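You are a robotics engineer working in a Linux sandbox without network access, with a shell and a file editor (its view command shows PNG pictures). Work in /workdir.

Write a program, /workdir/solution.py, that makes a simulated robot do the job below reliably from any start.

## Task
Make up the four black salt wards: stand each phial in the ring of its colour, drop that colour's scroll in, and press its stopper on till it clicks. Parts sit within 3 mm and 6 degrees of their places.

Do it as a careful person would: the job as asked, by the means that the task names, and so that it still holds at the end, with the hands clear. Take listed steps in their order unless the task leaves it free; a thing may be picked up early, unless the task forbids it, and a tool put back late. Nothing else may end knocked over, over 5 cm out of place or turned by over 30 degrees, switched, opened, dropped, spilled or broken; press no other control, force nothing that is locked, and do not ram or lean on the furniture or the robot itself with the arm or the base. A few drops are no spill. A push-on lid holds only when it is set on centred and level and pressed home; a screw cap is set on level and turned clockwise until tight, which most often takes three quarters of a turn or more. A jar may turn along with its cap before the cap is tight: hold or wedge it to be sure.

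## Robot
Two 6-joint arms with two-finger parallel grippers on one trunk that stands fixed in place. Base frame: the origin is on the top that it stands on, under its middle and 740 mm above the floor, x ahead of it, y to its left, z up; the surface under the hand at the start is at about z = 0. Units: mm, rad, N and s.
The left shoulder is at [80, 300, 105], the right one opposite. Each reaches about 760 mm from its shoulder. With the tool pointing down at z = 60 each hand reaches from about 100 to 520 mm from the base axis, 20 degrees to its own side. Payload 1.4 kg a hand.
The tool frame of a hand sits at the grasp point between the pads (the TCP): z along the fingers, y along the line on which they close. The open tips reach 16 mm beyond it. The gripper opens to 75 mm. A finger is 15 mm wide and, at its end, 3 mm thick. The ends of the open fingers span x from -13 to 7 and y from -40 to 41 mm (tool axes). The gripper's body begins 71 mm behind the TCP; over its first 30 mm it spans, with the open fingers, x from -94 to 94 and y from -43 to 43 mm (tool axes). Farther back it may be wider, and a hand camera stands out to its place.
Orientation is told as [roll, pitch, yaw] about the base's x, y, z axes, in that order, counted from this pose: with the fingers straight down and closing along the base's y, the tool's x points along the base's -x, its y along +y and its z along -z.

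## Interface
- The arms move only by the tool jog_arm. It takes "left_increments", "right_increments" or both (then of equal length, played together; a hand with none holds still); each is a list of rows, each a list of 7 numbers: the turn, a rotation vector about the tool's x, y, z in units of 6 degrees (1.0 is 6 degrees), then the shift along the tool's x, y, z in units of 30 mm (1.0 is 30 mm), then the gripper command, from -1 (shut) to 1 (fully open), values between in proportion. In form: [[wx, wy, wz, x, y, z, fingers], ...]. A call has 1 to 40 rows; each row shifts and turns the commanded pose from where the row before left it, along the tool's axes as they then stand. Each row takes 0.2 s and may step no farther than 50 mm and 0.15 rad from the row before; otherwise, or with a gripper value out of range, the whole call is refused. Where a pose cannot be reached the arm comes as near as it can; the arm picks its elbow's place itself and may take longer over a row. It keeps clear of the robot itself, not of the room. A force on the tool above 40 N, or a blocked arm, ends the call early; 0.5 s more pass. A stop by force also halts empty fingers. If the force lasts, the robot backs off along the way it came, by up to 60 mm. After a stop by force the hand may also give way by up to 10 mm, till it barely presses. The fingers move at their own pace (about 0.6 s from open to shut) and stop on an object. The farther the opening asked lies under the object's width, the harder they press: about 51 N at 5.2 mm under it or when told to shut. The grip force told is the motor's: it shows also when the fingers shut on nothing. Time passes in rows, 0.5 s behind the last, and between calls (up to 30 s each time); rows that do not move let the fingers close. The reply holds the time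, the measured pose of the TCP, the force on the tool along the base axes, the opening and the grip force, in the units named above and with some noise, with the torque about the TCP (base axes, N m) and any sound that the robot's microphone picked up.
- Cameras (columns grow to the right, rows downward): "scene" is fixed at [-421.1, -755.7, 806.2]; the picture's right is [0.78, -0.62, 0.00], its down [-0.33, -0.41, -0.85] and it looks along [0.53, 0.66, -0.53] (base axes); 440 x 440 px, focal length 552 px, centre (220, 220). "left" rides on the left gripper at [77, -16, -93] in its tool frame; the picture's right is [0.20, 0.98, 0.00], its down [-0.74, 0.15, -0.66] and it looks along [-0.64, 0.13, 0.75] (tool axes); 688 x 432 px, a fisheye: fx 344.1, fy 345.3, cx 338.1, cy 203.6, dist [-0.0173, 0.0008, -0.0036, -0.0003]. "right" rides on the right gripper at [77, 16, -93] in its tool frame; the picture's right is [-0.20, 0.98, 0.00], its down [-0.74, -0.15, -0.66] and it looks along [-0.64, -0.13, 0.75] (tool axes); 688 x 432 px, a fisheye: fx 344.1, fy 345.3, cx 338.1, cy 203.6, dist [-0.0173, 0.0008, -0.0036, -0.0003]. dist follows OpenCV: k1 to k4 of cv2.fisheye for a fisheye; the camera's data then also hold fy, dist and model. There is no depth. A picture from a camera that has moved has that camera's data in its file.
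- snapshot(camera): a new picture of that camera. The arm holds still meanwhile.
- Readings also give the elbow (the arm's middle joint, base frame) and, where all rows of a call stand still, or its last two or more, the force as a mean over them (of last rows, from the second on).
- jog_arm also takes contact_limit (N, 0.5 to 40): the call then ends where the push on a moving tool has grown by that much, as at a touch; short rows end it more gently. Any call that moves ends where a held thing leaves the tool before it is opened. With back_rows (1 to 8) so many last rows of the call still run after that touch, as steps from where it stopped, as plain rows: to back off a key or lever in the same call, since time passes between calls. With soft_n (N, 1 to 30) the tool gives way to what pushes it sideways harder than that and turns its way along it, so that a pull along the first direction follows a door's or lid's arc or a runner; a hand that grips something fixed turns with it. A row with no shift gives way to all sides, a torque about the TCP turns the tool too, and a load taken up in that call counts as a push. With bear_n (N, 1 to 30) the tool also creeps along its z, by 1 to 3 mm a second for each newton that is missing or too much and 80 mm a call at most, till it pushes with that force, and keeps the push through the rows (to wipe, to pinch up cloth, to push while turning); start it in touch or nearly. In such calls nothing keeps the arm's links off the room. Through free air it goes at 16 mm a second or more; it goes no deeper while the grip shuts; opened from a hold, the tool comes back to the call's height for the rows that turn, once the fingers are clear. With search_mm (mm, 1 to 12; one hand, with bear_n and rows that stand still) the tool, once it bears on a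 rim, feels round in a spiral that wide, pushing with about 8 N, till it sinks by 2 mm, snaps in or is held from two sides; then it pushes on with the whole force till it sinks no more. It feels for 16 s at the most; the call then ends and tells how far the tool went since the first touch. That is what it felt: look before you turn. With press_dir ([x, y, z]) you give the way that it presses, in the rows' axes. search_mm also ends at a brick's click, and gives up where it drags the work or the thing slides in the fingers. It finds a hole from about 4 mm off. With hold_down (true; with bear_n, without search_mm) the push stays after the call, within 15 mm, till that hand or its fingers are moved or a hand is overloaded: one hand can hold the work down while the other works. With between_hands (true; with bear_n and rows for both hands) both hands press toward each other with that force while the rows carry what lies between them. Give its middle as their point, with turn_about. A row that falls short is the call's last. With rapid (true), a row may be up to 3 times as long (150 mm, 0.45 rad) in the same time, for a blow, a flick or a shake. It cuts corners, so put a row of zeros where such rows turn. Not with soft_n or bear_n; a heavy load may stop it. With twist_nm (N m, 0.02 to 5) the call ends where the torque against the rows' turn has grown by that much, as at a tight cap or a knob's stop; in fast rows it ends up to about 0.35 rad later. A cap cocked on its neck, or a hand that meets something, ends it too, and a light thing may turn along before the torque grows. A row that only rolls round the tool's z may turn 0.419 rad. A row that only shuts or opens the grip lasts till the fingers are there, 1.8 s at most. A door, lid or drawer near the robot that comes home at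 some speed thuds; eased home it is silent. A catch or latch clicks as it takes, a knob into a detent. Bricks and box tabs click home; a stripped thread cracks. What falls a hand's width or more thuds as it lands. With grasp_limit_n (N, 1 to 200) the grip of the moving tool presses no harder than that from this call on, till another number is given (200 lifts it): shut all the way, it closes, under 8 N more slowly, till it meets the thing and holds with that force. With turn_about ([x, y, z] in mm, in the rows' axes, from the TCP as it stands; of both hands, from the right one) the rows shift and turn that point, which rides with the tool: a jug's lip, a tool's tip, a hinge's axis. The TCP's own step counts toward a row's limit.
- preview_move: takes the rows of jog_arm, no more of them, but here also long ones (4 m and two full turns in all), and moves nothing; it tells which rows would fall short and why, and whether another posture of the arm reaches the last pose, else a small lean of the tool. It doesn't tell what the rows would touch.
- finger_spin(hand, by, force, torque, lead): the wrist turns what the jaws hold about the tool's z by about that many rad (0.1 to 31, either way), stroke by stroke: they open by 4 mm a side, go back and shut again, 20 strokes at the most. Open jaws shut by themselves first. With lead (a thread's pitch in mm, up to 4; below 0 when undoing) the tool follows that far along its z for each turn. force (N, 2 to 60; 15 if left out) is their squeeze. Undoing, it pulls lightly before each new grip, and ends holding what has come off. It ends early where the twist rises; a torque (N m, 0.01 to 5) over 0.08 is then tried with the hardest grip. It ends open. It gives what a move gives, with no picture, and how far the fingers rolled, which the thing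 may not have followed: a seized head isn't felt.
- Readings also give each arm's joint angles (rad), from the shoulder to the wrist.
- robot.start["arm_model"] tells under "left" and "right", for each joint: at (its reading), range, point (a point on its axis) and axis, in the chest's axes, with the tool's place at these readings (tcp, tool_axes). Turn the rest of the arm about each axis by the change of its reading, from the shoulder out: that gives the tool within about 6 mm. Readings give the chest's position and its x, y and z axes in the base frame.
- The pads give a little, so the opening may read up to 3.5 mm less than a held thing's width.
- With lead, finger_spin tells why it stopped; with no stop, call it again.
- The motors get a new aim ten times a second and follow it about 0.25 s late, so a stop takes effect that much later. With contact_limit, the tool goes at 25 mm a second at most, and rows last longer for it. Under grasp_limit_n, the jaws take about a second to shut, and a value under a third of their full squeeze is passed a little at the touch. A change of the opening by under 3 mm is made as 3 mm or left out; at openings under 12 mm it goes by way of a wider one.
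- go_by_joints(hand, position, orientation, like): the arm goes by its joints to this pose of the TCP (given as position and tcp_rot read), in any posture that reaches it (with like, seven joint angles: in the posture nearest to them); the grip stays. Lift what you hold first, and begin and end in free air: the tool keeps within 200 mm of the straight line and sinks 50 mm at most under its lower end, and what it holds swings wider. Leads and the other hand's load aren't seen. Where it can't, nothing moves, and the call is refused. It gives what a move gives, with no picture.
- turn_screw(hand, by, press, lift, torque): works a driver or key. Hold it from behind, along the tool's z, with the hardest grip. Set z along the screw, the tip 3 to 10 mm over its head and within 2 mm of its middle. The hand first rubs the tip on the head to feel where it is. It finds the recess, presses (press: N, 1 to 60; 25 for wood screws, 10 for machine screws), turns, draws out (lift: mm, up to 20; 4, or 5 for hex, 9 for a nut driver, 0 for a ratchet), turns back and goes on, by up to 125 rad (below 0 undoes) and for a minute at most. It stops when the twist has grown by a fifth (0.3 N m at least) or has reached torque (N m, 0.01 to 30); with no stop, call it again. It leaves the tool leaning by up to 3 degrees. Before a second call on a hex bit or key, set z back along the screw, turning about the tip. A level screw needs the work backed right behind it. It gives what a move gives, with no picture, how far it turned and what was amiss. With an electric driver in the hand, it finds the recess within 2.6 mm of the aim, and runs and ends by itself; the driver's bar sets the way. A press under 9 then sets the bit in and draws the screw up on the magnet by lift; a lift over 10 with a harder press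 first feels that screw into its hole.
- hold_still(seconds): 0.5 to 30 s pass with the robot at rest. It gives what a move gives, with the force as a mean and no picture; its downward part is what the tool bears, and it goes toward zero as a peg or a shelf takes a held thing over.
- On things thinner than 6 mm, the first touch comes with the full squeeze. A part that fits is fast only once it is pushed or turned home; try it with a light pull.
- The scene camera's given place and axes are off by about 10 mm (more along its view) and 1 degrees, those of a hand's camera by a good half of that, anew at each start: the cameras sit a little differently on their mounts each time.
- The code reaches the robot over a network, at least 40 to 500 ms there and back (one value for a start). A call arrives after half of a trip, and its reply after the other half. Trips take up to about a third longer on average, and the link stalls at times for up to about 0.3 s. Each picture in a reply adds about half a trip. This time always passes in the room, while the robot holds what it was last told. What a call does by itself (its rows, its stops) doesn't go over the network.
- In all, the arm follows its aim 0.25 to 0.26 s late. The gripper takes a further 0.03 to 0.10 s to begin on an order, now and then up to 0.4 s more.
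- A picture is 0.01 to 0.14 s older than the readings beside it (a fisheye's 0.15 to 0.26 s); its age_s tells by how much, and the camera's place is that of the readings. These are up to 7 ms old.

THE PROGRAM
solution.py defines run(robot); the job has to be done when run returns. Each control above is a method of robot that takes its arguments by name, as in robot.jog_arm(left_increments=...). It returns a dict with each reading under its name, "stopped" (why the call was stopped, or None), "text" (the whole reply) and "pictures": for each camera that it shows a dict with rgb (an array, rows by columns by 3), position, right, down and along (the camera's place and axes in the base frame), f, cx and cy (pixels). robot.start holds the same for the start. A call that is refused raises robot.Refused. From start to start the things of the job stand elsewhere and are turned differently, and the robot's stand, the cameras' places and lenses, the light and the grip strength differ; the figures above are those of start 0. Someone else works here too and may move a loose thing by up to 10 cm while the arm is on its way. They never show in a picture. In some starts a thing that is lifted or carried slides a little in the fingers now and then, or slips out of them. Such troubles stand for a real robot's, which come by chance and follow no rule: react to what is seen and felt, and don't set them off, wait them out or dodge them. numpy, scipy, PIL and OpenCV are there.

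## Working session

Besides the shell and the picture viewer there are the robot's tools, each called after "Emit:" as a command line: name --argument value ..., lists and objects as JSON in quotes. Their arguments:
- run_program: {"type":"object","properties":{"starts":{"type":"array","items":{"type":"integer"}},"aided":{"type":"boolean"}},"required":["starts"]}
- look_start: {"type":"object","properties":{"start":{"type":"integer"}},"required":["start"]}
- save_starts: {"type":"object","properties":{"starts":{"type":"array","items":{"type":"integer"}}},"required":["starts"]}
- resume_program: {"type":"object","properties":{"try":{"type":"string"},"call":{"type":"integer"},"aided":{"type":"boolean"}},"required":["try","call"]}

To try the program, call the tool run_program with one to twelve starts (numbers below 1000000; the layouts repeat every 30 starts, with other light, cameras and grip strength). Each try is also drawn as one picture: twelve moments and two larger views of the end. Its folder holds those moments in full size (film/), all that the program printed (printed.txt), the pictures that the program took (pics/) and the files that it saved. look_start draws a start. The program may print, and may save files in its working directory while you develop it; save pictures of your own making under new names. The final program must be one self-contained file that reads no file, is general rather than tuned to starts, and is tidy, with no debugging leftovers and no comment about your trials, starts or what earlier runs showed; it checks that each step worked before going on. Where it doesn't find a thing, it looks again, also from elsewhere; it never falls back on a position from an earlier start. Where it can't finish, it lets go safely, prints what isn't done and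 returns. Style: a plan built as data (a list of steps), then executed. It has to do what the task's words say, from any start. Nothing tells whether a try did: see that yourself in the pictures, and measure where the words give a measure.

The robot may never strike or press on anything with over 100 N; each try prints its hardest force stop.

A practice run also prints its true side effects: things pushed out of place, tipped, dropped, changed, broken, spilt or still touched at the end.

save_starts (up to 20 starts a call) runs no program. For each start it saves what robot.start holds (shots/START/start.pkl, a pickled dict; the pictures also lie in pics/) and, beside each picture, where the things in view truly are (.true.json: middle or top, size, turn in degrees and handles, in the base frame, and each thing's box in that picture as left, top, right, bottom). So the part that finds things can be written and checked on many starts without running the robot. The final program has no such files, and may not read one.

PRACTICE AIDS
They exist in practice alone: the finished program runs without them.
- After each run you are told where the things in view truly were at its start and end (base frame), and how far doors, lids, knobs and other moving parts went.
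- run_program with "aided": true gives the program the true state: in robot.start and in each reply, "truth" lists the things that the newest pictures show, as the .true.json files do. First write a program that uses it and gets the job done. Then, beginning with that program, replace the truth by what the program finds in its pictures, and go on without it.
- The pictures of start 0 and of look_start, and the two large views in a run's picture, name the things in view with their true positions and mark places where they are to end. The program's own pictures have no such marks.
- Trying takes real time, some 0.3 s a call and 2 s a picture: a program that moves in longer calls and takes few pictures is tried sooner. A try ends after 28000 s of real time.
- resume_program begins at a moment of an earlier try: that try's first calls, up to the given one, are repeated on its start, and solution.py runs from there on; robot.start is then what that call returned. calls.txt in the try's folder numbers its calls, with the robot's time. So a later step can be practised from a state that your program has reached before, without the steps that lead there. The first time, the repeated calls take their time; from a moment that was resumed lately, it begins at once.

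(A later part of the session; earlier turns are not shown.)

View /workdir/v/a.png

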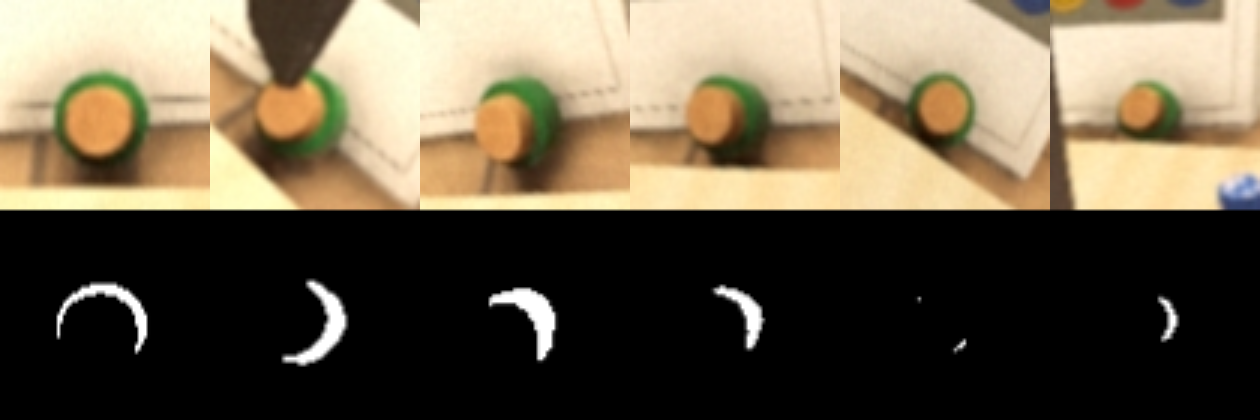

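```bash
cd /workdir && wc -l src/*.py
```

```text
    21 src/a_head.py
   142 src/b_geom.py
    87 src/c_camera.py
   131 src/d_things.py
   244 src/e_view.py
   147 src/f_model.py
   302 src/g_world.py
   135 src/h_space.py
   126 src/i_arm.py
   219 src/j_plan.py
   319 src/k_job.py
    66 src/z_run.py
  1939 total
```

```bash
cd /workdir && cat src/a_head.py src/b_geom.py src/c_camera.py src/d_things.py
```

```text
"""Make up the four black salt wards.

The hand cameras survey the table, and the same pictures calibrate the arms. Each step of the plan then
looks for its part, picks it, sets it in its place and checks the outcome.
"""
import contextlib
import itertools
from dataclasses import dataclass, replace
from functools import cached_property

import cv2
import numpy as np
from scipy import sparse
from scipy.optimize import least_squares
from scipy.spatial import cKDTree
from scipy.spatial.transform import Rotation

HANDS = ("left", "right")
COLOURS = ("red", "green", "blue", "yellow")
UP = np.array([0.0, 0.0, 1.0])
DEG = np.pi / 180
# ---------------------------------------------------------------- geometry

def unit(v):
    return v / np.linalg.norm(v, axis=-1, keepdims=True)


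def wrap(angle):
    return (angle + np.pi) % (2 * np.pi) - np.pi


def skew(v):
    return np.cross(np.eye(3), np.asarray(v, float)[..., None, :])


def turn(vector):
    """Rotation matrices of rotation vectors."""
    k = skew(vector)
    angle = np.linalg.norm(vector, axis=-1)[..., None, None] + 1e-12
    return np.eye(3) + np.sin(angle) / angle * k + (1 - np.cos(angle)) / angle ** 2 * (k @ k)


def rotvec(matrix):
    return Rotation.from_matrix(matrix).as_rotvec()


def frame(rotation=np.eye(3), position=np.zeros(3)):
    """Homogeneous poses of rotations and positions."""
    rotation, position = np.asarray(rotation), np.asarray(position)
    pose = np.zeros(np.broadcast_shapes(rotation.shape[:-2], position.shape[:-1]) + (4, 4))
    pose[..., :3, :3], pose[..., :3, 3], pose[..., 3, 3] = rotation, position, 1
    return pose


def apply(pose, points):
    return points @ np.swapaxes(pose[..., :3, :3], -1, -2) + (pose[..., None, :3, 3] if pose.ndim > 2 else pose[:3, 3])


def shifted(pose, by):
    return frame(position=by) @ pose


def between(start, end, pace, swing):
    """Poses on the straight way from one pose to another, at most so many mm and rad apart."""
    shift, twist = end[:3, 3] - start[:3, 3], rotvec(end[:3, :3] @ start[:3, :3].T)
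    shares = np.linspace(0, 1, int(max(np.linalg.norm(shift) / pace, np.linalg.norm(twist) / swing)) + 2)[1:, None]
    return frame(turn(shares * twist) @ start[:3, :3], start[:3, 3] + shares * shift)


def across(axis):
    """Two unit vectors at right angles to each other and to the axis."""
    x, y, z = axis
    p, q, r = (z, 0, -x) if abs(y) < 0.9 else (0, -z, y)
    return np.array([[p, q, r], [y * r - z * q, z * p - x * r, x * q - y * p]]) / (p * p + q * q + r * r) ** 0.5


def bearing(angle):
    return np.stack([np.cos(angle), np.sin(angle), np.zeros_like(angle)], -1)


def angle_about(axis, start, end):
    sine = (np.cross(start, end) * axis).sum(-1)
    return np.arctan2(sine, (start * end).sum(-1) - (start * axis).sum(-1) * (end * axis).sum(-1))


def align(start, end):
    """The least rotation that takes one direction into another."""
    normal = np.cross(start, end)
    return turn(normal * np.arctan2(np.linalg.norm(normal), start @ end) / (np.linalg.norm(normal) + 1e-12))


def attitude(heading, lean, axis=UP):
    """Tool axes for fingers that point down the axis, face the heading about it and lean forward."""
    heading, lean = np.asarray(heading, float)[..., None], np.asarray(lean, float)[..., None]
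    about = np.column_stack([*across(axis), axis])
    return about @ turn(heading * UP) @ turn(lean * [0, -1, 0]) @ np.diag([-1.0, 1, -1])


class Chain:
    """An arm's nominal kinematics: a waist, three parallel pitch joints and a two-joint wrist."""

    MASSES = np.array([0.0, 1.4, 1.0, 0.45, 0.4, 0.7])

    def __init__(self, model, chest):
        self.used = [i for i, axis in enumerate(model["axis"]) if any(axis)]
        self.home = np.array(model["at"])[self.used]
        self.limits = np.array(model["range"])[self.used]
        self.points = np.array(model["point"])[self.used] + chest
        self.axes = unit(np.array(model["axis"])[self.used])
        self.tcp = frame(turn(rotvec(np.transpose(model["tool_axes"]))), np.add(model["tcp"], chest))
        self.wrist = self.points[4] + self.axes[4] * (self.axes[4] @ (self.points[5] - self.points[4]))
        self.base = self.points[0] * [1, 1, 0]
        upper, fore = np.diff(self.points[1:4], axis=0)
        straight = self.home[2] + angle_about(self.axes[2], fore, upper)
        self.limits[2, 0] = max(self.limits[2, 0], straight + 12 * DEG)

    def forward(self, q):
        """Tool poses, joint points and joint axes at these joint angles."""
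        turns = turn((q - self.home)[..., None] * self.axes)
        steps = frame(turns, self.points - np.einsum("...ij,...j->...i", turns, self.points))
        links = np.stack(list(itertools.accumulate(np.moveaxis(steps, -3, 0), np.matmul)), -3)
        points = np.einsum("...ij,...j->...i", links[..., :3, :3], self.points) + links[..., :3, 3]
        return links[..., 5, :, :] @ self.tcp, points, np.einsum("...ij,...j->...i", links[..., :3, :3], self.axes)

    def inverse(self, poses):
        """Joint angles (elbow up) for an array of tool poses; NaN beyond the reach."""
        motion = poses @ np.linalg.inv(self.tcp)
        normal = self.axes[1]
        outward = np.cross(normal, UP)
        wrist = motion[:, :3, :3] @ self.wrist + motion[:, :3, 3] - self.base
        waist = angle_about(self.axes[0], outward, wrist)
        rest = turn(-waist[:, None] * self.axes[0]) @ motion[:, :3, :3]
        cross_axis = np.cross(normal, rest @ self.axes[5]) * np.sign(np.cross(normal, self.axes[5]) @ self.axes[4])
        pitch = angle_about(normal, self.axes[4], cross_axis)
        rest = turn(-pitch[:, None] * normal) @ rest
        side = angle_about(self.axes[4], self.axes[5], rest @ self.axes[5])
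        rest = turn(-side[:, None] * self.axes[4]) @ rest
        roll = angle_about(self.axes[5], self.axes[4], rest @ self.axes[4])
        shoulder, elbow, tip, hub = (np.vstack([self.points[1:4], self.wrist]) - self.base) @ (outward + 1j * UP)
        upper, fore = elbow - shoulder, tip - elbow
        span = np.hypot(wrist[:, 0], wrist[:, 1]) + 1j * wrist[:, 2] + (tip - hub) * np.exp(-1j * pitch) - shoulder
        cosine = (abs(upper) ** 2 + abs(span) ** 2 - abs(fore) ** 2) / (2 * abs(upper) * abs(span))
        with np.errstate(invalid="ignore"):
            raised = abs(upper) * unit(span[:, None])[:, 0] * np.exp(1j * np.arccos(cosine))
            first, second = np.angle(upper / raised), np.angle(fore / (span - raised))
        return wrap(self.home + np.column_stack([waist, first, second - first, pitch - second, side, roll]))

    def slack(self, q):
        """How far the joints are from their nearest stop (rad); below zero where there is no solution."""
        return np.nan_to_num(np.minimum(q - self.limits[:, 0], self.limits[:, 1] - q).min(-1), nan=-1)

    def gravity(self, q):
        """Rough torques (N m) that the arm's own weight puts on its joints."""
        tool, points, axes = self.forward(q)
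        ends = np.concatenate([points[..., 1:, :], tool[..., None, :3, 3]], -2)
        centres = (points + ends) / 2
        centres[..., 5, :] = tool[..., :3, :3] @ [-40, 0, -90] + tool[..., :3, 3]
        moments = np.cumsum((self.MASSES[:, None] * centres)[..., ::-1, :], -2)[..., ::-1, :]
        levers = moments - np.cumsum(self.MASSES[::-1])[::-1, None] * points
        return (np.cross(levers, -9.81e-3 * UP) * axes).sum(-1)

    def azimuth(self, point):
        return np.arctan2(point[..., 1] - self.base[1], point[..., 0] - self.base[0])
# ---------------------------------------------------------------- pictures

# Hues are the logarithms of red over green and of green over blue: that of empty glass, and how a scroll turns it.
GLASS = np.array([0.03, 0.27])
TINTS = {"red": (1, -0.2), "green": (-0.8, 0.6), "blue": (-0.3, -0.95), "yellow": (0.1, 1)}


def paint(rgb, colour):
    """A score that is above zero where the pixels have this colour."""
    level = np.log(rgb + np.float32(6))
    a, b = level[..., 0] - level[..., 1], level[..., 1] - level[..., 2]
    if colour == "red":
        return np.minimum(a - 0.7 * b - 0.3, 3 * (b + 0.12))
    if colour == "green":
        return np.minimum(-a - 0.15, b)
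    if colour == "blue":
        return np.minimum(-b - 0.8 * a - 0.2, 2 * (-b - 0.05))
    if colour == "yellow":
        glare = np.clip(0.5 * (level[..., 1] - 5.2), 0, 0.15)
        return np.minimum(b - 0.5 * a - 0.52 + glare, 3 * (0.65 - a)) - 3 * np.maximum(-a - 0.08, 0)
    if colour == "cream":
        return np.minimum(b - 0.5 * a - 0.24, 2 * (0.26 - a)) - 3 * np.maximum(-a - 0.1, 0)
    if colour == "glare":
        return np.minimum(level[..., 1] - 5.3, 0.15 - a)
    if colour == "white":
        return level[..., 2] - 4.8
    return 4.6 - level.max(-1)


def shade(kind, colour):
    """The colour by which a part is told; the yellow ring is paler than the rest."""
    return "cream" if (kind, colour) == ("ring", "yellow") else colour


def normals(outline, inside):
    """Unit normals of short pieces of outline (n, 2 ends, 2), pointing away from the inside."""
    normal = unit((outline[:, 1] - outline[:, 0])[:, ::-1] * [1, -1] + 1e-9)
    return normal * np.sign(((outline[:, 0] - inside) * normal).sum(1))[:, None]


def edges(image, pixels, normal, colour, span):
    """Where the colour ends along each normal, within the span, or with no colour where anything changes.

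    Also tells which edges are there.
    """
    steps = np.arange(-span - 3, span + 3.01, 0.5)
    places = np.float32(pixels[:, None] + steps[:, None] * normal[:, None])
    profile = np.float32(cv2.remap(image, places[..., 0], places[..., 1], cv2.INTER_LINEAR))
    score = paint(profile, colour) if colour else profile / (profile.mean((1, 2), keepdims=True) + 12)
    if colour in COLOURS:
        score = np.maximum(score, np.minimum((42 - profile.max(-1)) / 40, 0.1) - 0.1 * np.maximum(profile.max(-1) - 42, 0))
    inner, outer = (score[:, 2:-10] + score[:, 4:-8]) / 2, (score[:, 8:-4] + score[:, 10:-2]) / 2
    if colour:
        contrast = np.clip(inner, -0.5, 0.35) - np.clip(outer, -0.15, 0.8) + 0.2 * (inner - outer)
    else:
        contrast = 0.3 * np.linalg.norm(inner - outer, axis=-1) ** 0.5
    contrast *= np.exp(-0.3 * (steps[6:-6] / span) ** 2)
    rows, best = np.arange(len(pixels)), contrast.argmax(1)
    piece = profile[rows[:, None], best[:, None] + np.arange(13)]
    beyond = piece[:, 10:12].mean(1)
    step = piece[:, 1:3].mean(1) - beyond
    share = ((piece - beyond[:, None]) * step[:, None]).sum(2) / ((step ** 2).sum(1) + 1e-6)[:, None]
    offset = steps[best + 6] + (np.clip(share[:, 2:11], 0, 1).sum(1) - 4.5) / 2
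    found = (contrast[rows, best] > 0.15) & (not colour or inner[rows, best] > -0.1)
    found &= (places.min((1, 2)) > 1) & (places.max(1) < np.array(image.shape[1::-1]) - 2).all(1)
    return pixels + offset[:, None] * normal, found


class Lens:
    """A fisheye lens."""

    def __init__(self, picture):
        self.focal = np.array([picture["f"], picture["fy"]])
        self.centre = np.array([picture["cx"], picture["cy"]])
        self.stretch = np.r_[picture["dist"][::-1], 1]

    def project(self, points):
        radius = np.hypot(points[..., 0], points[..., 1]) + 1e-9
        angle = np.minimum(np.arctan2(radius, points[..., 2]), 1.5)
        return self.centre + self.focal * points[..., :2] * (angle * np.polyval(self.stretch, angle ** 2) / radius)[..., None]

    def rays(self, pixels):
        flat = (pixels - self.centre) / self.focal
        angle = radius = np.linalg.norm(flat, axis=-1, keepdims=True) + 1e-9
        for _ in range(5):
            angle = radius / np.polyval(self.stretch, angle ** 2)
        return np.concatenate([flat * np.sin(angle) / radius, np.cos(angle)], -1)
# ---------------------------------------------------------------- the parts

@dataclass
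class Patch:
    """A coloured convex piece of a round part, as (radius, height) pairs; its core hides some of it."""
    profile: list
    core: list = None
    white: bool = False

    @property
    def height(self):
        return np.mean([height for _, height in self.profile])


@dataclass
class Fit:
    """How a kind of part is put in: into what, how deep, how exactly, and at what height its centre ends."""
    taker: str
    entry: float
    tolerance: float
    height: float


BODIES = {
    "ring": [(21.8, 0)],
    "phial": [(12.6, -50), (12.6, 50)],
    "scroll": [(6.75, -18.05), (7.7, -17.1), (7.7, 17.1), (6.75, 18.05)],
    "stopper": [(8.5, -14), (13.2, -6), (13.2, 6), (9, 8.2), (4, 9)],
}
PATCHES = {
    "ring": [Patch([(21.8, 0)], [(14.4, 0.01)])],
    "phial": [Patch([(12.54, -16.4), (12.54, 4)], [(12.54, 4.01)]),
              Patch([(12.72, 46), (12.72, 50)], [(10.3, 50.01)], white=True)],
    "scroll": [Patch(BODIES["scroll"])],
    "stopper": [Patch(BODIES["stopper"][1:], [(9.7, -6.01), (8.5, -14)])],
}
FITS = {"phial": Fit("ring", 22, 0.6, 60), "scroll": Fit("phial", 14, 1.1, 80), "stopper": Fit("phial", 8, 0.8, 115.6)}
HOLDER, RING_PITCH = np.array([224.0, 68, 32]), 54.0
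BOARDS = {"phial board": np.array([290.0, 240, 18]), "stopper board": np.array([290.0, 150, 18])}
LEAFLET, LEAFLET_LEAN = np.array([40.0, 430, 282]), 20 * DEG
BOARD_TOP, BOARD_SEAT, HOLDER_SEAT = 18.0, 4.0, 10.0
FLOORS = {"ring": [HOLDER[2]], "phial": [BOARD_SEAT, HOLDER_SEAT, 0], "scroll": [0, BOARD_TOP], "stopper": [0, BOARD_TOP]}
TILTS = {"ring": [], "phial": [90], "scroll": [90], "stopper": [63, 90, 131, 180]}
CIRCLE = bearing(np.arange(40) * 2 * np.pi / 40)[:, :2]

# One finger in the tool frame, y counted from its pad: the edges that the hand camera sees, and its bulk.
FINGER_OUTLINE = np.array([[-32.8, 1, -15], [-5.4, 0, 15.6], [6.3, 0.1, 16], [6.3, 2.8, 16], [6.3, 7.6, -11.3],
                           [6.3, 17.5, -35]])
FINGER_BULK = np.vstack([FINGER_OUTLINE[1:4], [[7, 29, -60], [7, 0, -60], [-72, 0, -60], [-72, 20, -60]]])
PAD = np.array([0, 0, 7.0])


def rest_height(kind, axis):
    """How far a part's centre lies above its lowest point."""
    return max(radius * max(1 - axis[2] ** 2, 0) ** 0.5 - height * axis[2] for radius, height in BODIES[kind])


def outline(eye, centre, axis, profile):
    """The corners of a round convex body's outline as seen from the eye."""
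    circle = CIRCLE @ across(axis)
    points = np.concatenate([centre + height * axis + radius * circle for radius, height in profile])
    look, rays = unit(centre - eye), points - eye
    flat = rays @ across(look).T / (rays @ look)[:, None]
    return points[cv2.convexHull(np.float32(flat * 1000), returnPoints=False)[:, 0]]


def subdivide(line, counts):
    """Evenly spread points on each piece of a polyline, each with a second point just behind it."""
    counts = np.maximum(np.asarray(counts, int), 1)
    piece = np.repeat(np.arange(len(counts)), counts)
    share = (np.arange(len(piece)) - (np.cumsum(counts) - counts)[piece] + 0.5) / counts[piece]
    return line[piece, None] + (share[:, None] + [0, 0.01])[..., None] * (line[piece + 1] - line[piece])[:, None]


class Thing:
    """A part in one resting place: its centre and axis, and what was assumed about them beforehand."""

    def __init__(self, kind, colour, centre, axis=UP, spread=None):
        self.kind, self.colour = kind, colour
        self.state = self.expected = np.r_[centre, axis]
        level = [0.4, 0.01, 0.01, 0.01] if abs(axis[2]) > 0.99 else [0.5, 0.15, 0.15, 0.04 if kind == "stopper" else 0.01]
        self.spread = np.array([20, 20, *level] if spread is None else spread, float)

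    @classmethod
    def resting(cls, kind, colour, place, floor, axis=UP):
        return cls(kind, colour, [place[0], place[1], floor + rest_height(kind, axis)], axis)

    def __str__(self):
        return f"{self.colour} {self.kind}"

    @property
    def key(self):
        return self.kind, self.colour

    @property
    def centre(self):
        return self.state[:3]

    @property
    def axis(self):
        return unit(self.state[3:])

    @property
    def upright(self):
        return self.axis[2] > np.cos(12 * DEG)

    def carried(self, motion):
        return Thing(self.kind, self.colour, apply(motion, self.centre), motion[:3, :3] @ self.axis, self.spread)

    @property
    def floor(self):
        return self.centre[2] - rest_height(self.kind, self.axis)

    def in_line(self, thing, eye):
        return unit(self.centre - eye) @ unit(thing.centre - eye) > 0.75

    def hides(self, thing, eye):
        nearer = np.linalg.norm(self.centre - eye) < np.linalg.norm(thing.centre - eye)
        return self.kind != "ring" and nearer and self.in_line(thing, eye)

    def silhouette(self, eye):
        return outline(eye, self.centre, self.axis, BODIES[self.kind])

    def shapes(self, eye, patch):
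        """The outline of a patch and, if it lies in front, that of its core."""
        shapes = [outline(eye, self.centre, self.axis, patch.profile)]
        if patch.core:
            height = patch.core[0][1]
            if ((eye - self.centre) @ self.axis - height) * (height - patch.height) > 0:
                shapes.append(outline(eye, self.centre, self.axis, patch.core))
        return shapes
```

```bash
cd /workdir && cat src/e_view.py src/f_model.py
```

```text
# ---------------------------------------------------------------- seeing parts in one picture

# How a load may have slid in the fingers, the likeliest first: the ranges of its drop, side shift and swing
# (mm and degrees), how far a fit may depart from those, and the score that ends the search.
SLIDES = [
    (([0], [0], [0]), (1, 0.3, 0.6), 1.05),
    ((range(-8, 42, 2), [0], range(-28, 29, 4)), (2, 0.4, 1.5), 0.95),
    ((range(-6, 31, 3), range(-10, 11, 2), range(-48, 49, 8)), (2, 1.5, 3), 0.6),
]


def fill(canvas, pixels, value):
    cv2.fillPoly(canvas, [np.int32(np.round(pixels * 16))], value, cv2.LINE_8, 4)


def joined(mask, reach):
    """The mask with its narrow gaps closed."""
    disc = cv2.getStructuringElement(cv2.MORPH_ELLIPSE, (2 * round(reach) + 1,) * 2)
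    return cv2.morphologyEx(np.uint8(mask), cv2.MORPH_CLOSE, disc) > 0


def sample(image, pixels):
    """The image at these pixels, and zero outside it."""
    column, row = np.moveaxis(np.int32(np.round(pixels)), -1, 0)
    inside = (column >= 0) & (column < image.shape[1]) & (row >= 0) & (row < image.shape[0])
    return image[row * inside, column * inside] * inside


@dataclass
class Sighting:
    """A part's centre and axis in a camera's frame; the weight turns a misfit into standard deviations."""
    view: "View"
    thing: Thing
    state: np.ndarray
    weight: np.ndarray
    quality: float
    misfit: float = 0.0


class View:
    """A hand camera's picture and the arm's state when it was taken."""

    def __init__(self, picture, arm):
        self.image, self.lens, self.arm = picture["rgb"], Lens(picture), arm
        self.q, self.ways, self.width, self.load = arm.q, arm.ways, arm.width, arm.load
        self.slack, self.masks = np.zeros(6), {}
        self.place()

    def place(self):
        self.pose = self.arm.true_tool(self.q, self.ways, self.slack) @ self.arm.mount

    @property
    def eye(self):
        return self.pose[:3, 3]

    def pixels(self, points):
        return self.lens.project((points - self.eye) @ self.pose[:3, :3])

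    def rays(self, pixels):
        return self.lens.rays(pixels) @ self.pose[:3, :3].T

    def mask(self, colour):
        if colour not in self.masks:
            smooth = cv2.GaussianBlur(self.image, (0, 0), 0.7)
            self.masks[colour] = (paint(smooth, colour) > 0) & (smooth.max(-1) > 24)
            if colour in ("yellow", "cream"):
                self.masks[colour] &= cv2.dilate(np.uint8(self.mask("green")), np.ones((7, 7), np.uint8)) == 0
        return self.masks[colour]

    @cached_property
    def lit(self):
        """The pixels that are bright enough to show a colour."""
        return cv2.GaussianBlur(self.image, (0, 0), 0.7).max(-1) > 30

    def blobs(self, colour):
        """The middles and areas of the patches of this colour."""
        _, _, stats, middles = cv2.connectedComponentsWithStats(np.uint8(joined(self.mask(colour), 4)))
        return [(middle, area) for middle, area in zip(middles[1:], stats[1:, 4]) if area > 60]

    def on_paper(self, pixel, area):
        """Whether the surroundings of a patch are white or grey, not wood."""
        around = np.float32([sample(self.image[..., k], pixel + CIRCLE * (area ** 0.5 + 4)) for k in (0, 2)])
        return np.median((around[0] - around[1]) / (around[0] + 1)) < 0.2

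    def uncovered(self, sides, load=None):
        """The pixels that these fingers and the load leave free."""
        canvas = np.zeros(self.image.shape[:2], np.uint8)
        cv2.circle(canvas, np.int32(self.lens.centre), 335, 1, -1)
        for shape in self.arm.shadows(self.lens, self.width, sides, load):
            fill(canvas, shape, 0)
        return cv2.erode(canvas, np.ones((5, 5), np.uint8))

    @cached_property
    def open(self):
        return self.uncovered((1, -1), self.load)

    def clear(self, thing, others, canvas=None):
        """The pixels where nothing covers the thing or could be taken for it."""
        canvas = self.open.copy() if canvas is None else canvas
        for other in others:
            if other.hides(thing, self.eye):
                fill(canvas, self.pixels(other.silhouette(self.eye)), 0)
            elif other.colour == thing.colour and other.in_line(thing, self.eye):
                shapes = [self.pixels(shape) for shape in other.shapes(self.eye, PATCHES[other.kind][0])]
                cv2.fillPoly(canvas, [np.int32(np.round(shape)) for shape in shapes], 0)
        return canvas

    def render(self, thing, patch, margin=8):
        """The pixels round a patch, and which of them it should colour."""
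        shapes = [self.pixels(shape) for shape in thing.shapes(self.eye, patch)]
        corner = np.floor(shapes[0].min(0)) - margin
        width, height = np.int32(np.minimum(shapes[0].max(0) + margin - corner, 400))
        canvas = np.zeros((height, width), np.uint8)
        for shape, value in zip(shapes, (1, 0)):
            fill(canvas, shape - corner, value)
        return corner + np.stack(np.meshgrid(np.arange(width), np.arange(height)), -1), canvas > 0

    def overlap(self, thing, clear):
        """How well the thing's colour matches the picture, what share of it is in view, and how far off it seems."""
        if unit(thing.centre - self.eye) @ self.pose[:3, 2] < 0.5:
            return 0.0, 0.0, np.zeros(3)
        pixels, drawn = self.render(thing, PATCHES[thing.kind][0])
        open_to_view = sample(clear, pixels) > 0
        seen = np.uint8(sample(self.mask(shade(*thing.key)), pixels))
        if thing.kind in ("scroll", "stopper") and (seen & drawn).any():
            hull = np.zeros_like(seen)
            fill(hull, cv2.convexHull(cv2.findNonZero(seen & drawn))[:, 0], 1)
            seen |= hull & (thing.kind == "scroll" or sample(self.mask("glare"), pixels))
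        seen = joined(seen, 700 / np.linalg.norm(thing.centre - self.eye))
        open_to_view &= seen | sample(self.lit, pixels)
        shown, seen = drawn & open_to_view, seen & open_to_view
        share = shown.sum() / max(drawn.sum(), 1)
        if not shown.any() or not seen.any():
            return 0.0, share, np.zeros(3)
        rays = self.rays(np.array([pixels[seen].mean(0), pixels[shown].mean(0)]))
        spots = rays / np.minimum(rays[:, 2:], -0.1) * (thing.centre[2] - self.eye[2])
        return (shown & seen).sum() / (shown | seen).sum(), share, spots[0] - spots[1]

    def tint(self, scroll, clear):
        """How much of a scroll's colour shows through the glass of its phial."""
        pixels, drawn = self.render(scroll, Patch([(5, -12), (5, 17)]))
        column, row = np.int32(pixels[drawn & (sample(clear, pixels) > 0)]).T
        hues = -np.diff(np.log(self.image[row, column] + 6.0))
        return (np.median(hues, 0) - GLASS) @ TINTS[scroll.colour] if len(hues) else 0

    def contour(self, thing, patch, clear):
        """Points on a patch's visible outline, their pixels and the normals there."""
        around, drawn = self.render(thing, patch)
        found = []
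        for shape, sign in zip(thing.shapes(self.eye, patch), (1, -1)):
            line = np.vstack([shape, shape[:1]])
            lengths = np.linalg.norm(np.diff(self.pixels(line), axis=0), axis=1)
            pieces = subdivide(line, lengths / 2.5)
            ends = self.pixels(pieces)
            points, pixels = pieces[:, 0], ends[:, 0]
            normal = sign * normals(ends, pixels.mean(0))
            keep = sample(drawn, pixels - normal - around[0, 0]) & ~sample(drawn, pixels + 2 * normal - around[0, 0])
            keep &= (sample(clear, pixels + 2 * normal) & sample(clear, pixels - 2 * normal)) > 0
            if sign < 0:
                sideways = across(thing.axis)
                keep &= unit((points - thing.centre) @ sideways.T) @ unit(sideways @ (self.eye - thing.centre)) > 0.3
            found.append(np.column_stack([points, pixels, normal])[keep])
        return np.split(np.vstack(found), [3, 5], 1)

    def measure(self, thing, clear, spans=(6, 3, 2), doubt=(3, 3, 3, 0.05, 0.05), any_edge=False):
        """Fit the thing's outline to the picture's edges; None if they aren't there."""
        fit, moved = thing, np.zeros(5)
        sideways = across(thing.axis)
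        for span in spans:
            rows, gaps, wanted = [], [], 0
            for number, patch in enumerate(PATCHES[thing.kind]):
                points, pixels, normal = self.contour(fit, patch, clear)
                if len(points) < 8:
                    continue
                colour = "white" if patch.white else shade(*thing.key)
                ends, found = edges(self.image, pixels, normal, None if any_edge else colour, span)
                slope = np.column_stack([((self.pixels(points + step) - pixels) * normal).sum(1) for step in np.eye(3) / 10]) * 10
                tilt = ((points - fit.centre) @ fit.axis)[:, None] * (slope @ sideways.T)
                tilt -= (points - fit.centre) @ sideways.T * (slope @ fit.axis)[:, None]
                rows.append(np.column_stack([slope, tilt, np.tile(np.eye(2)[number], (len(points), 1))])[found])
                gaps.append(((ends - pixels) * normal).sum(1)[found])
                wanted += len(points)
            if sum(map(len, gaps)) < max(14, 0.35 * wanted):
                return None
            rows, gaps = np.vstack(rows), np.concatenate(gaps)
            prior, step = np.r_[doubt, 0.25, 0.25] ** -2.0, np.zeros(7)
            for scale in np.geomspace(span, span / 4, 5):
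                weights = 1 / (1 + ((gaps - rows @ step) / scale) ** 2) ** 2 / 0.5 ** 2
                information, pull = rows.T * weights @ rows, rows.T @ (weights * gaps)
                step = np.linalg.solve(information + np.diag(prior), pull - prior * np.r_[moved, 0, 0])
            moved += step[:5]
            last, fit = fit, Thing(thing.kind, thing.colour, fit.centre + step[:3], unit(fit.axis + step[3:5] @ sideways))
        quality = (abs(gaps - rows @ step) < 0.7).sum() / max(wanted, 30)
        if quality < 0.45:
            return None
        covariance = np.linalg.inv(information + np.diag(np.array([40, 40, 40, 0.6, 0.6, 0.25, 0.25]) ** -2))
        step = covariance @ pull
        whiten = np.linalg.inv(np.linalg.cholesky(covariance[:5, :5] + np.diag([0.1, 0.1, 0.1, 0.005, 0.005]) ** 2))
        axes = self.pose[:3, :3]
        state = np.r_[(last.centre + step[:3] - self.eye) @ axes, (last.axis + step[3:5] @ sideways) @ axes]
        return Sighting(self, thing, state, np.hstack([whiten[:, :3] @ axes, whiten[:, 3:] @ sideways @ axes]), quality)

    def find_load(self):
        """The load's pose in the tool frame as this picture shows it, or None if it isn't in the hand."""
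        load, mount, pinch = self.load, self.arm.mount, np.array([0, 1.0, 0])
        tool, clear = self.pose @ np.linalg.inv(mount), self.uncovered([np.sign(mount[1, 3])])
        down = unit(-tool[2, :3] * [1, 0, 1])
        side = np.cross(down, pinch)

        def slid(drop, aside, angle):
            return load.carried(frame(turn(angle * DEG * pinch), PAD) @ frame(position=drop * down + aside * side - PAD))

        def match(guess):
            return self.overlap(guess.carried(tool), clear)[0]

        def oddness(slide):
            return abs(slide[1]) / 150 + abs(slide[2]) / 250

        def fitted(slide, doubt):
            guess = slid(*slide)
            sighting = self.measure(guess.carried(tool), clear, (3, 2, 2), (2, 2, 2, 0.05, 0.05), any_edge=True)
            if not sighting:
                return 0, guess
            swing = np.cross(pinch, [guess.centre - PAD, guess.axis]).ravel() * DEG
            ways = np.column_stack([np.r_[down, 0, 0, 0], np.r_[side, 0, 0, 0], swing, *np.kron(np.diag([0.4, 0.01]), pinch)])
            ways[:, :3] *= doubt
            slopes = sighting.weight @ np.kron(np.eye(2), mount[:3, :3].T) @ ways
            gap = sighting.weight @ (sighting.state - guess.carried(np.linalg.inv(mount)).state)
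            step = np.linalg.solve(slopes.T @ slopes + np.eye(5), slopes.T @ gap)
            misfit, state = np.linalg.norm(np.r_[slopes @ step - gap, step]), guess.state + ways @ step
            fit = Thing(*load.key, state[:3], unit(state[3:]))
            log("   load", slide, round(sighting.quality, 2), round(match(fit), 2), (step[:3] * doubt).round(1), misfit.round(1)) if not any(slide) else 0  # DBG
            likeness = match(fit)
            return (sighting.quality + likeness / 2 - misfit / 30 - oddness(slide)) * (likeness > 0.42), fit

        best = (0.5, None)
        for slides, doubt, enough in SLIDES:
            slides = sorted(itertools.product(*slides), key=lambda slide: oddness(slide) - match(slid(*slide)))
            score, fit = max((fitted(slide, doubt) for slide in slides[:12]), key=lambda guess: guess[0])
            if len(slides) > 1: log("   slid?", slides[0], round(match(slid(*slides[0])), 2), round(score, 2), (fit.state - load.state).round(2))  # DBG
            best = (score, fit) if score > best[0] + 0.12 else best
            if best[0] > enough:
                return best[1]
        return slid(*slides[0]) if match(slid(*slides[0])) > 0.55 else None
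# ---------------------------------------------------------------- where an arm truly is

class ArmModel:
    """An arm's readings, and the errors that lie between them and the true pose of its tool."""

    # Rows: joint offsets, sag per N m, play, and shift and turn of the base and of the tool (mm and degrees).
    UNITS = np.where((np.arange(5)[:, None] > 2) & (np.arange(6) < 3), 1, DEG)
    USUAL = UNITS * [[0, 0.3, 0, 0.3, 0, 0], [0, 0, 0, 0.6, 0.3, 0], [-0.15, 0, 0, 0, 0, 0],
                     [1, 0, 1, 0, -0.9, 0], [0, 0.3, 0, 0, 0, 0]]
    DOUBT = UNITS * [[1, 1, 1.5, 4, 2.5, 2.5], [0.01, 0.15, 0.2, 0.5, 0.5, 0.1], [0.07, 0.04, 0.04, 0.08, 0.08, 0.08],
                     [1.5, 1.5, 2, 0.3, 0.6, 0.1], [0.6, 0.6, 0.6, 0.4, 0.4, 0.4]]
    SLACK = np.array([0.08, 0.05, 0.05, 0.08, 0.1, 0.1]) * DEG

    def __init__(self, hand, start):
        self.hand = hand
        self.chain = Chain(start["arm_model"][hand], np.array(start["chest position"]))
        self.errors = self.USUAL
        self.ready = self.chain.inverse(frame(attitude(0, 0), self.chain.base + [338, 0, 120])[None])[0]
        self.ready_torques, self.ready_tcp = self.chain.gravity(self.ready), self.chain.forward(self.ready)[0][:3, 3]
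        self.q, self.ways, self.load = self.chain.home, np.zeros(6), None
        self.note(start)
        self.told_mount = self.mount = np.linalg.inv(self.reading) @ self.camera_reading(start["pictures"][hand])

    @staticmethod
    def camera_reading(picture):
        axes = np.column_stack([picture["right"], picture["down"], picture["along"]])
        return frame(turn(rotvec(axes)), picture["position"])

    def note(self, reply):
        """Take in the readings of a reply."""
        axes = Rotation.from_euler("xyz", reply[f"{self.hand}_tcp_rot"]).as_matrix() * [-1, 1, -1]
        self.reading = frame(axes, reply[f"{self.hand}_position"])
        self.width = reply[f"{self.hand}_gripper_width"]
        self.force = np.linalg.norm(reply[f"{self.hand}_contact_force"])
        self.reply = reply  # DBG
        q = self.chain.inverse(self.reading[None])[0]
        q = q if np.isfinite(q).all() else np.array(reply[f"{self.hand}_joint angles"])[self.chain.used]
        self.q, self.ways = q, np.clip(self.ways + (q - self.q) / (0.15 * DEG), -1, 1)

    def footing(self, errors):
        """The true pose of the arm's base, given that the tool's position reads about right in the ready pose."""
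        offset, sag, _, base, _ = errors
        tilt, tcp = turn(base[3:]), self.chain.forward(self.ready + offset + sag * self.ready_torques)[0][:3, 3]
        return frame(tilt, base[:3] + self.ready_tcp - tilt @ tcp)

    def true_tool(self, q, ways, slack=0, errors=None, torques=None):
        offset, sag, play, _, tool = errors = self.errors if errors is None else errors
        torques = self.chain.gravity(q) if torques is None else torques
        poses = self.chain.forward(q + offset + sag * torques + play * ways + slack)[0]
        return self.footing(errors) @ poses @ frame(turn(tool[3:]), tool[:3])

    def joints_for(self, poses, ways=0, slack=0):
        """The joint readings at which the tool truly has these poses; NaN beyond the reach."""
        offset, sag, play, _, tool = self.errors
        flange = np.linalg.inv(frame(turn(tool[3:]), tool[:3]))
        q = self.chain.inverse(np.linalg.inv(self.footing(self.errors)) @ poses @ flange)
        q = q - offset - play * ways - slack
        return q - sag * self.chain.gravity(q - sag * self.chain.gravity(q))

    def shadows(self, lens, width, sides, load):
        """The outlines of the fingers, their rail and their load in this hand's pictures."""
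        bodies = [(FINGER_BULK + [0, width / 2, 0]) * [1, side, 1] for side in sides]
        bodies += [np.array(list(itertools.product((-94, 0), (-45, 45), (-63, -75))))]
        bodies += [load.silhouette(self.mount[:3, 3])] if load else []
        camera = np.linalg.inv(self.mount)
        return [cv2.convexHull(np.float32(lens.project(apply(camera, body))))[:, 0] for body in bodies]

    def find_fingers(self, views):
        """Correct the camera's mount, so that the open fingers fall where these pictures show them."""
        image, lens = np.mean([np.float32(view.image) for view in views], 0), views[0].lens
        image *= 170 / np.median(image.max(-1))
        pieces = subdivide(FINGER_OUTLINE, [24, 6, 2, 14, 14]) + [0, views[0].width / 2, 0]
        pieces = np.stack([pieces, pieces * [1, -1, 1]])

        def mount(change):
            return frame(turn(change[3:]) @ self.told_mount[:3, :3], self.told_mount[:3, 3] + change[:3])

        def seen(change, points=pieces[:, :, 0].reshape(-1, 3)):
            return lens.project(apply(np.linalg.inv(mount(change)), points))

        normal = np.vstack([normals(ends, ends[:, 0].mean(0)) for ends in seen(np.zeros(6), pieces)])
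        shifts = np.array(list(itertools.product(np.arange(-20, 21, 2.0), repeat=3)))
        trials = seen(np.zeros(6), pieces[:, :, 0].reshape(-1, 3) - shifts[:, None])
        level = np.log(cv2.GaussianBlur(image.max(-1), (0, 0), 2) + 6)
        contrast = np.clip(sample(level, trials + 4 * normal) - sample(level, trials - 4 * normal), -0.5, 0.7)
        change = np.r_[shifts[contrast.mean(1).argmax()], 0, 0, 0]
        doubt = np.array([6, 6, 6, 0.4 * DEG, 0.4 * DEG, 0.4 * DEG])
        for span in (7, 3, 2):
            ends, found = edges(image, seen(change), normal, "dark", span)
            change = least_squares(lambda c: np.r_[((seen(c) - ends) * normal).sum(1)[found] / 0.5, c / doubt],
                                   change, loss="soft_l1", x_scale=doubt).x
        if (abs(((seen(change) - ends) * normal).sum(1))[found] < 0.6).sum() > 0.4 * len(found):
            self.mount = mount(change)


def adjust(arms, sightings, rounds=2, tolerance=4.0):
    """Fit the arms' errors, each picture's slack and the parts' poses to all sightings at once."""
    if not sightings:
        return
    views = list(dict.fromkeys(s.view for s in sightings))
    things = list(dict.fromkeys(s.thing for s in sightings))
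    in_view = np.array([views.index(s.view) for s in sightings])
    of_thing = np.array([things.index(s.thing) for s in sightings])
    of_arm = np.array([arms.index(view.arm) for view in views])
    states, weights = np.array([s.state for s in sightings]), np.array([s.weight for s in sightings])
    q, ways = np.array([view.q for view in views]), np.array([view.ways for view in views])
    torques = np.array([view.arm.chain.gravity(view.q) for view in views])

    def cameras(errors, slack):
        poses = np.empty((len(views), 4, 4))
        for number, arm in enumerate(arms):
            own = of_arm == number
            poses[own] = arm.true_tool(q[own], ways[own], slack[own], errors[number].reshape(5, 6), torques[own]) @ arm.mount
        return poses

    def misfits(errors, slack, parts):
        poses, part = cameras(errors, slack)[in_view], parts[of_thing]
        local = np.stack([part[:, :3] - poses[:, :3, 3], unit(part[:, 3:])], 1) @ poses[:, :3, :3]
        return np.einsum("nij,nj->ni", weights, local.reshape(-1, 6) - states)

    blocks = [np.array([arm.errors.ravel() for arm in arms]), np.array([view.slack for view in views]),
              np.array([thing.state for thing in things])]
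    starts = np.cumsum([0] + [block.size for block in blocks])
    expected = np.r_[np.tile(ArmModel.USUAL.ravel(), len(arms)), np.zeros(blocks[1].size),
                     np.ravel([thing.expected for thing in things])]
    prior = np.r_[np.tile(ArmModel.DOUBT.ravel(), len(arms)), np.tile(ArmModel.SLACK, len(views)),
                  np.ravel([thing.spread for thing in things])] ** -2
    columns = np.hstack([start + owner[:, None] * block.shape[1] + np.arange(block.shape[1])
                         for start, owner, block in zip(starts, (of_arm[in_view], in_view, of_thing), blocks)])
    for _ in range(rounds):
        misfit = misfits(*blocks)
        slopes = np.stack([misfits(*blocks[:k], block + 1e-5 * nudge, *blocks[k + 1:]) - misfit
                           for k, block in enumerate(blocks) for nudge in np.eye(block.shape[1])], -1) * 1e5
        trust = 1 / np.sqrt(1 + (misfit ** 2).sum(1, keepdims=True) / tolerance ** 2)
        jacobian = sparse.csr_matrix(((slopes * trust[..., None]).ravel(), np.repeat(columns, 5, 0).ravel(),
                                      np.arange(misfit.size + 1) * columns.shape[1]), (misfit.size, starts[3]))
        pull = jacobian.T @ (misfit * trust).ravel() + prior * (np.concatenate(blocks, None) - expected)
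        step = np.linalg.solve((jacobian.T @ jacobian).toarray() + np.diag(prior), pull)
        blocks = [block - step[start:start + block.size].reshape(block.shape) for start, block in zip(starts, blocks)]
    for arm, errors in zip(arms, blocks[0]):
        arm.errors = errors.reshape(5, 6)
    for view, slack, pose in zip(views, blocks[1], cameras(*blocks[:2])):
        view.slack, view.pose = slack, pose
    for thing, state in zip(things, blocks[2]):
        thing.state = state
    for sighting, misfit in zip(sightings, misfits(*blocks)):
        sighting.misfit = np.linalg.norm(misfit)
```

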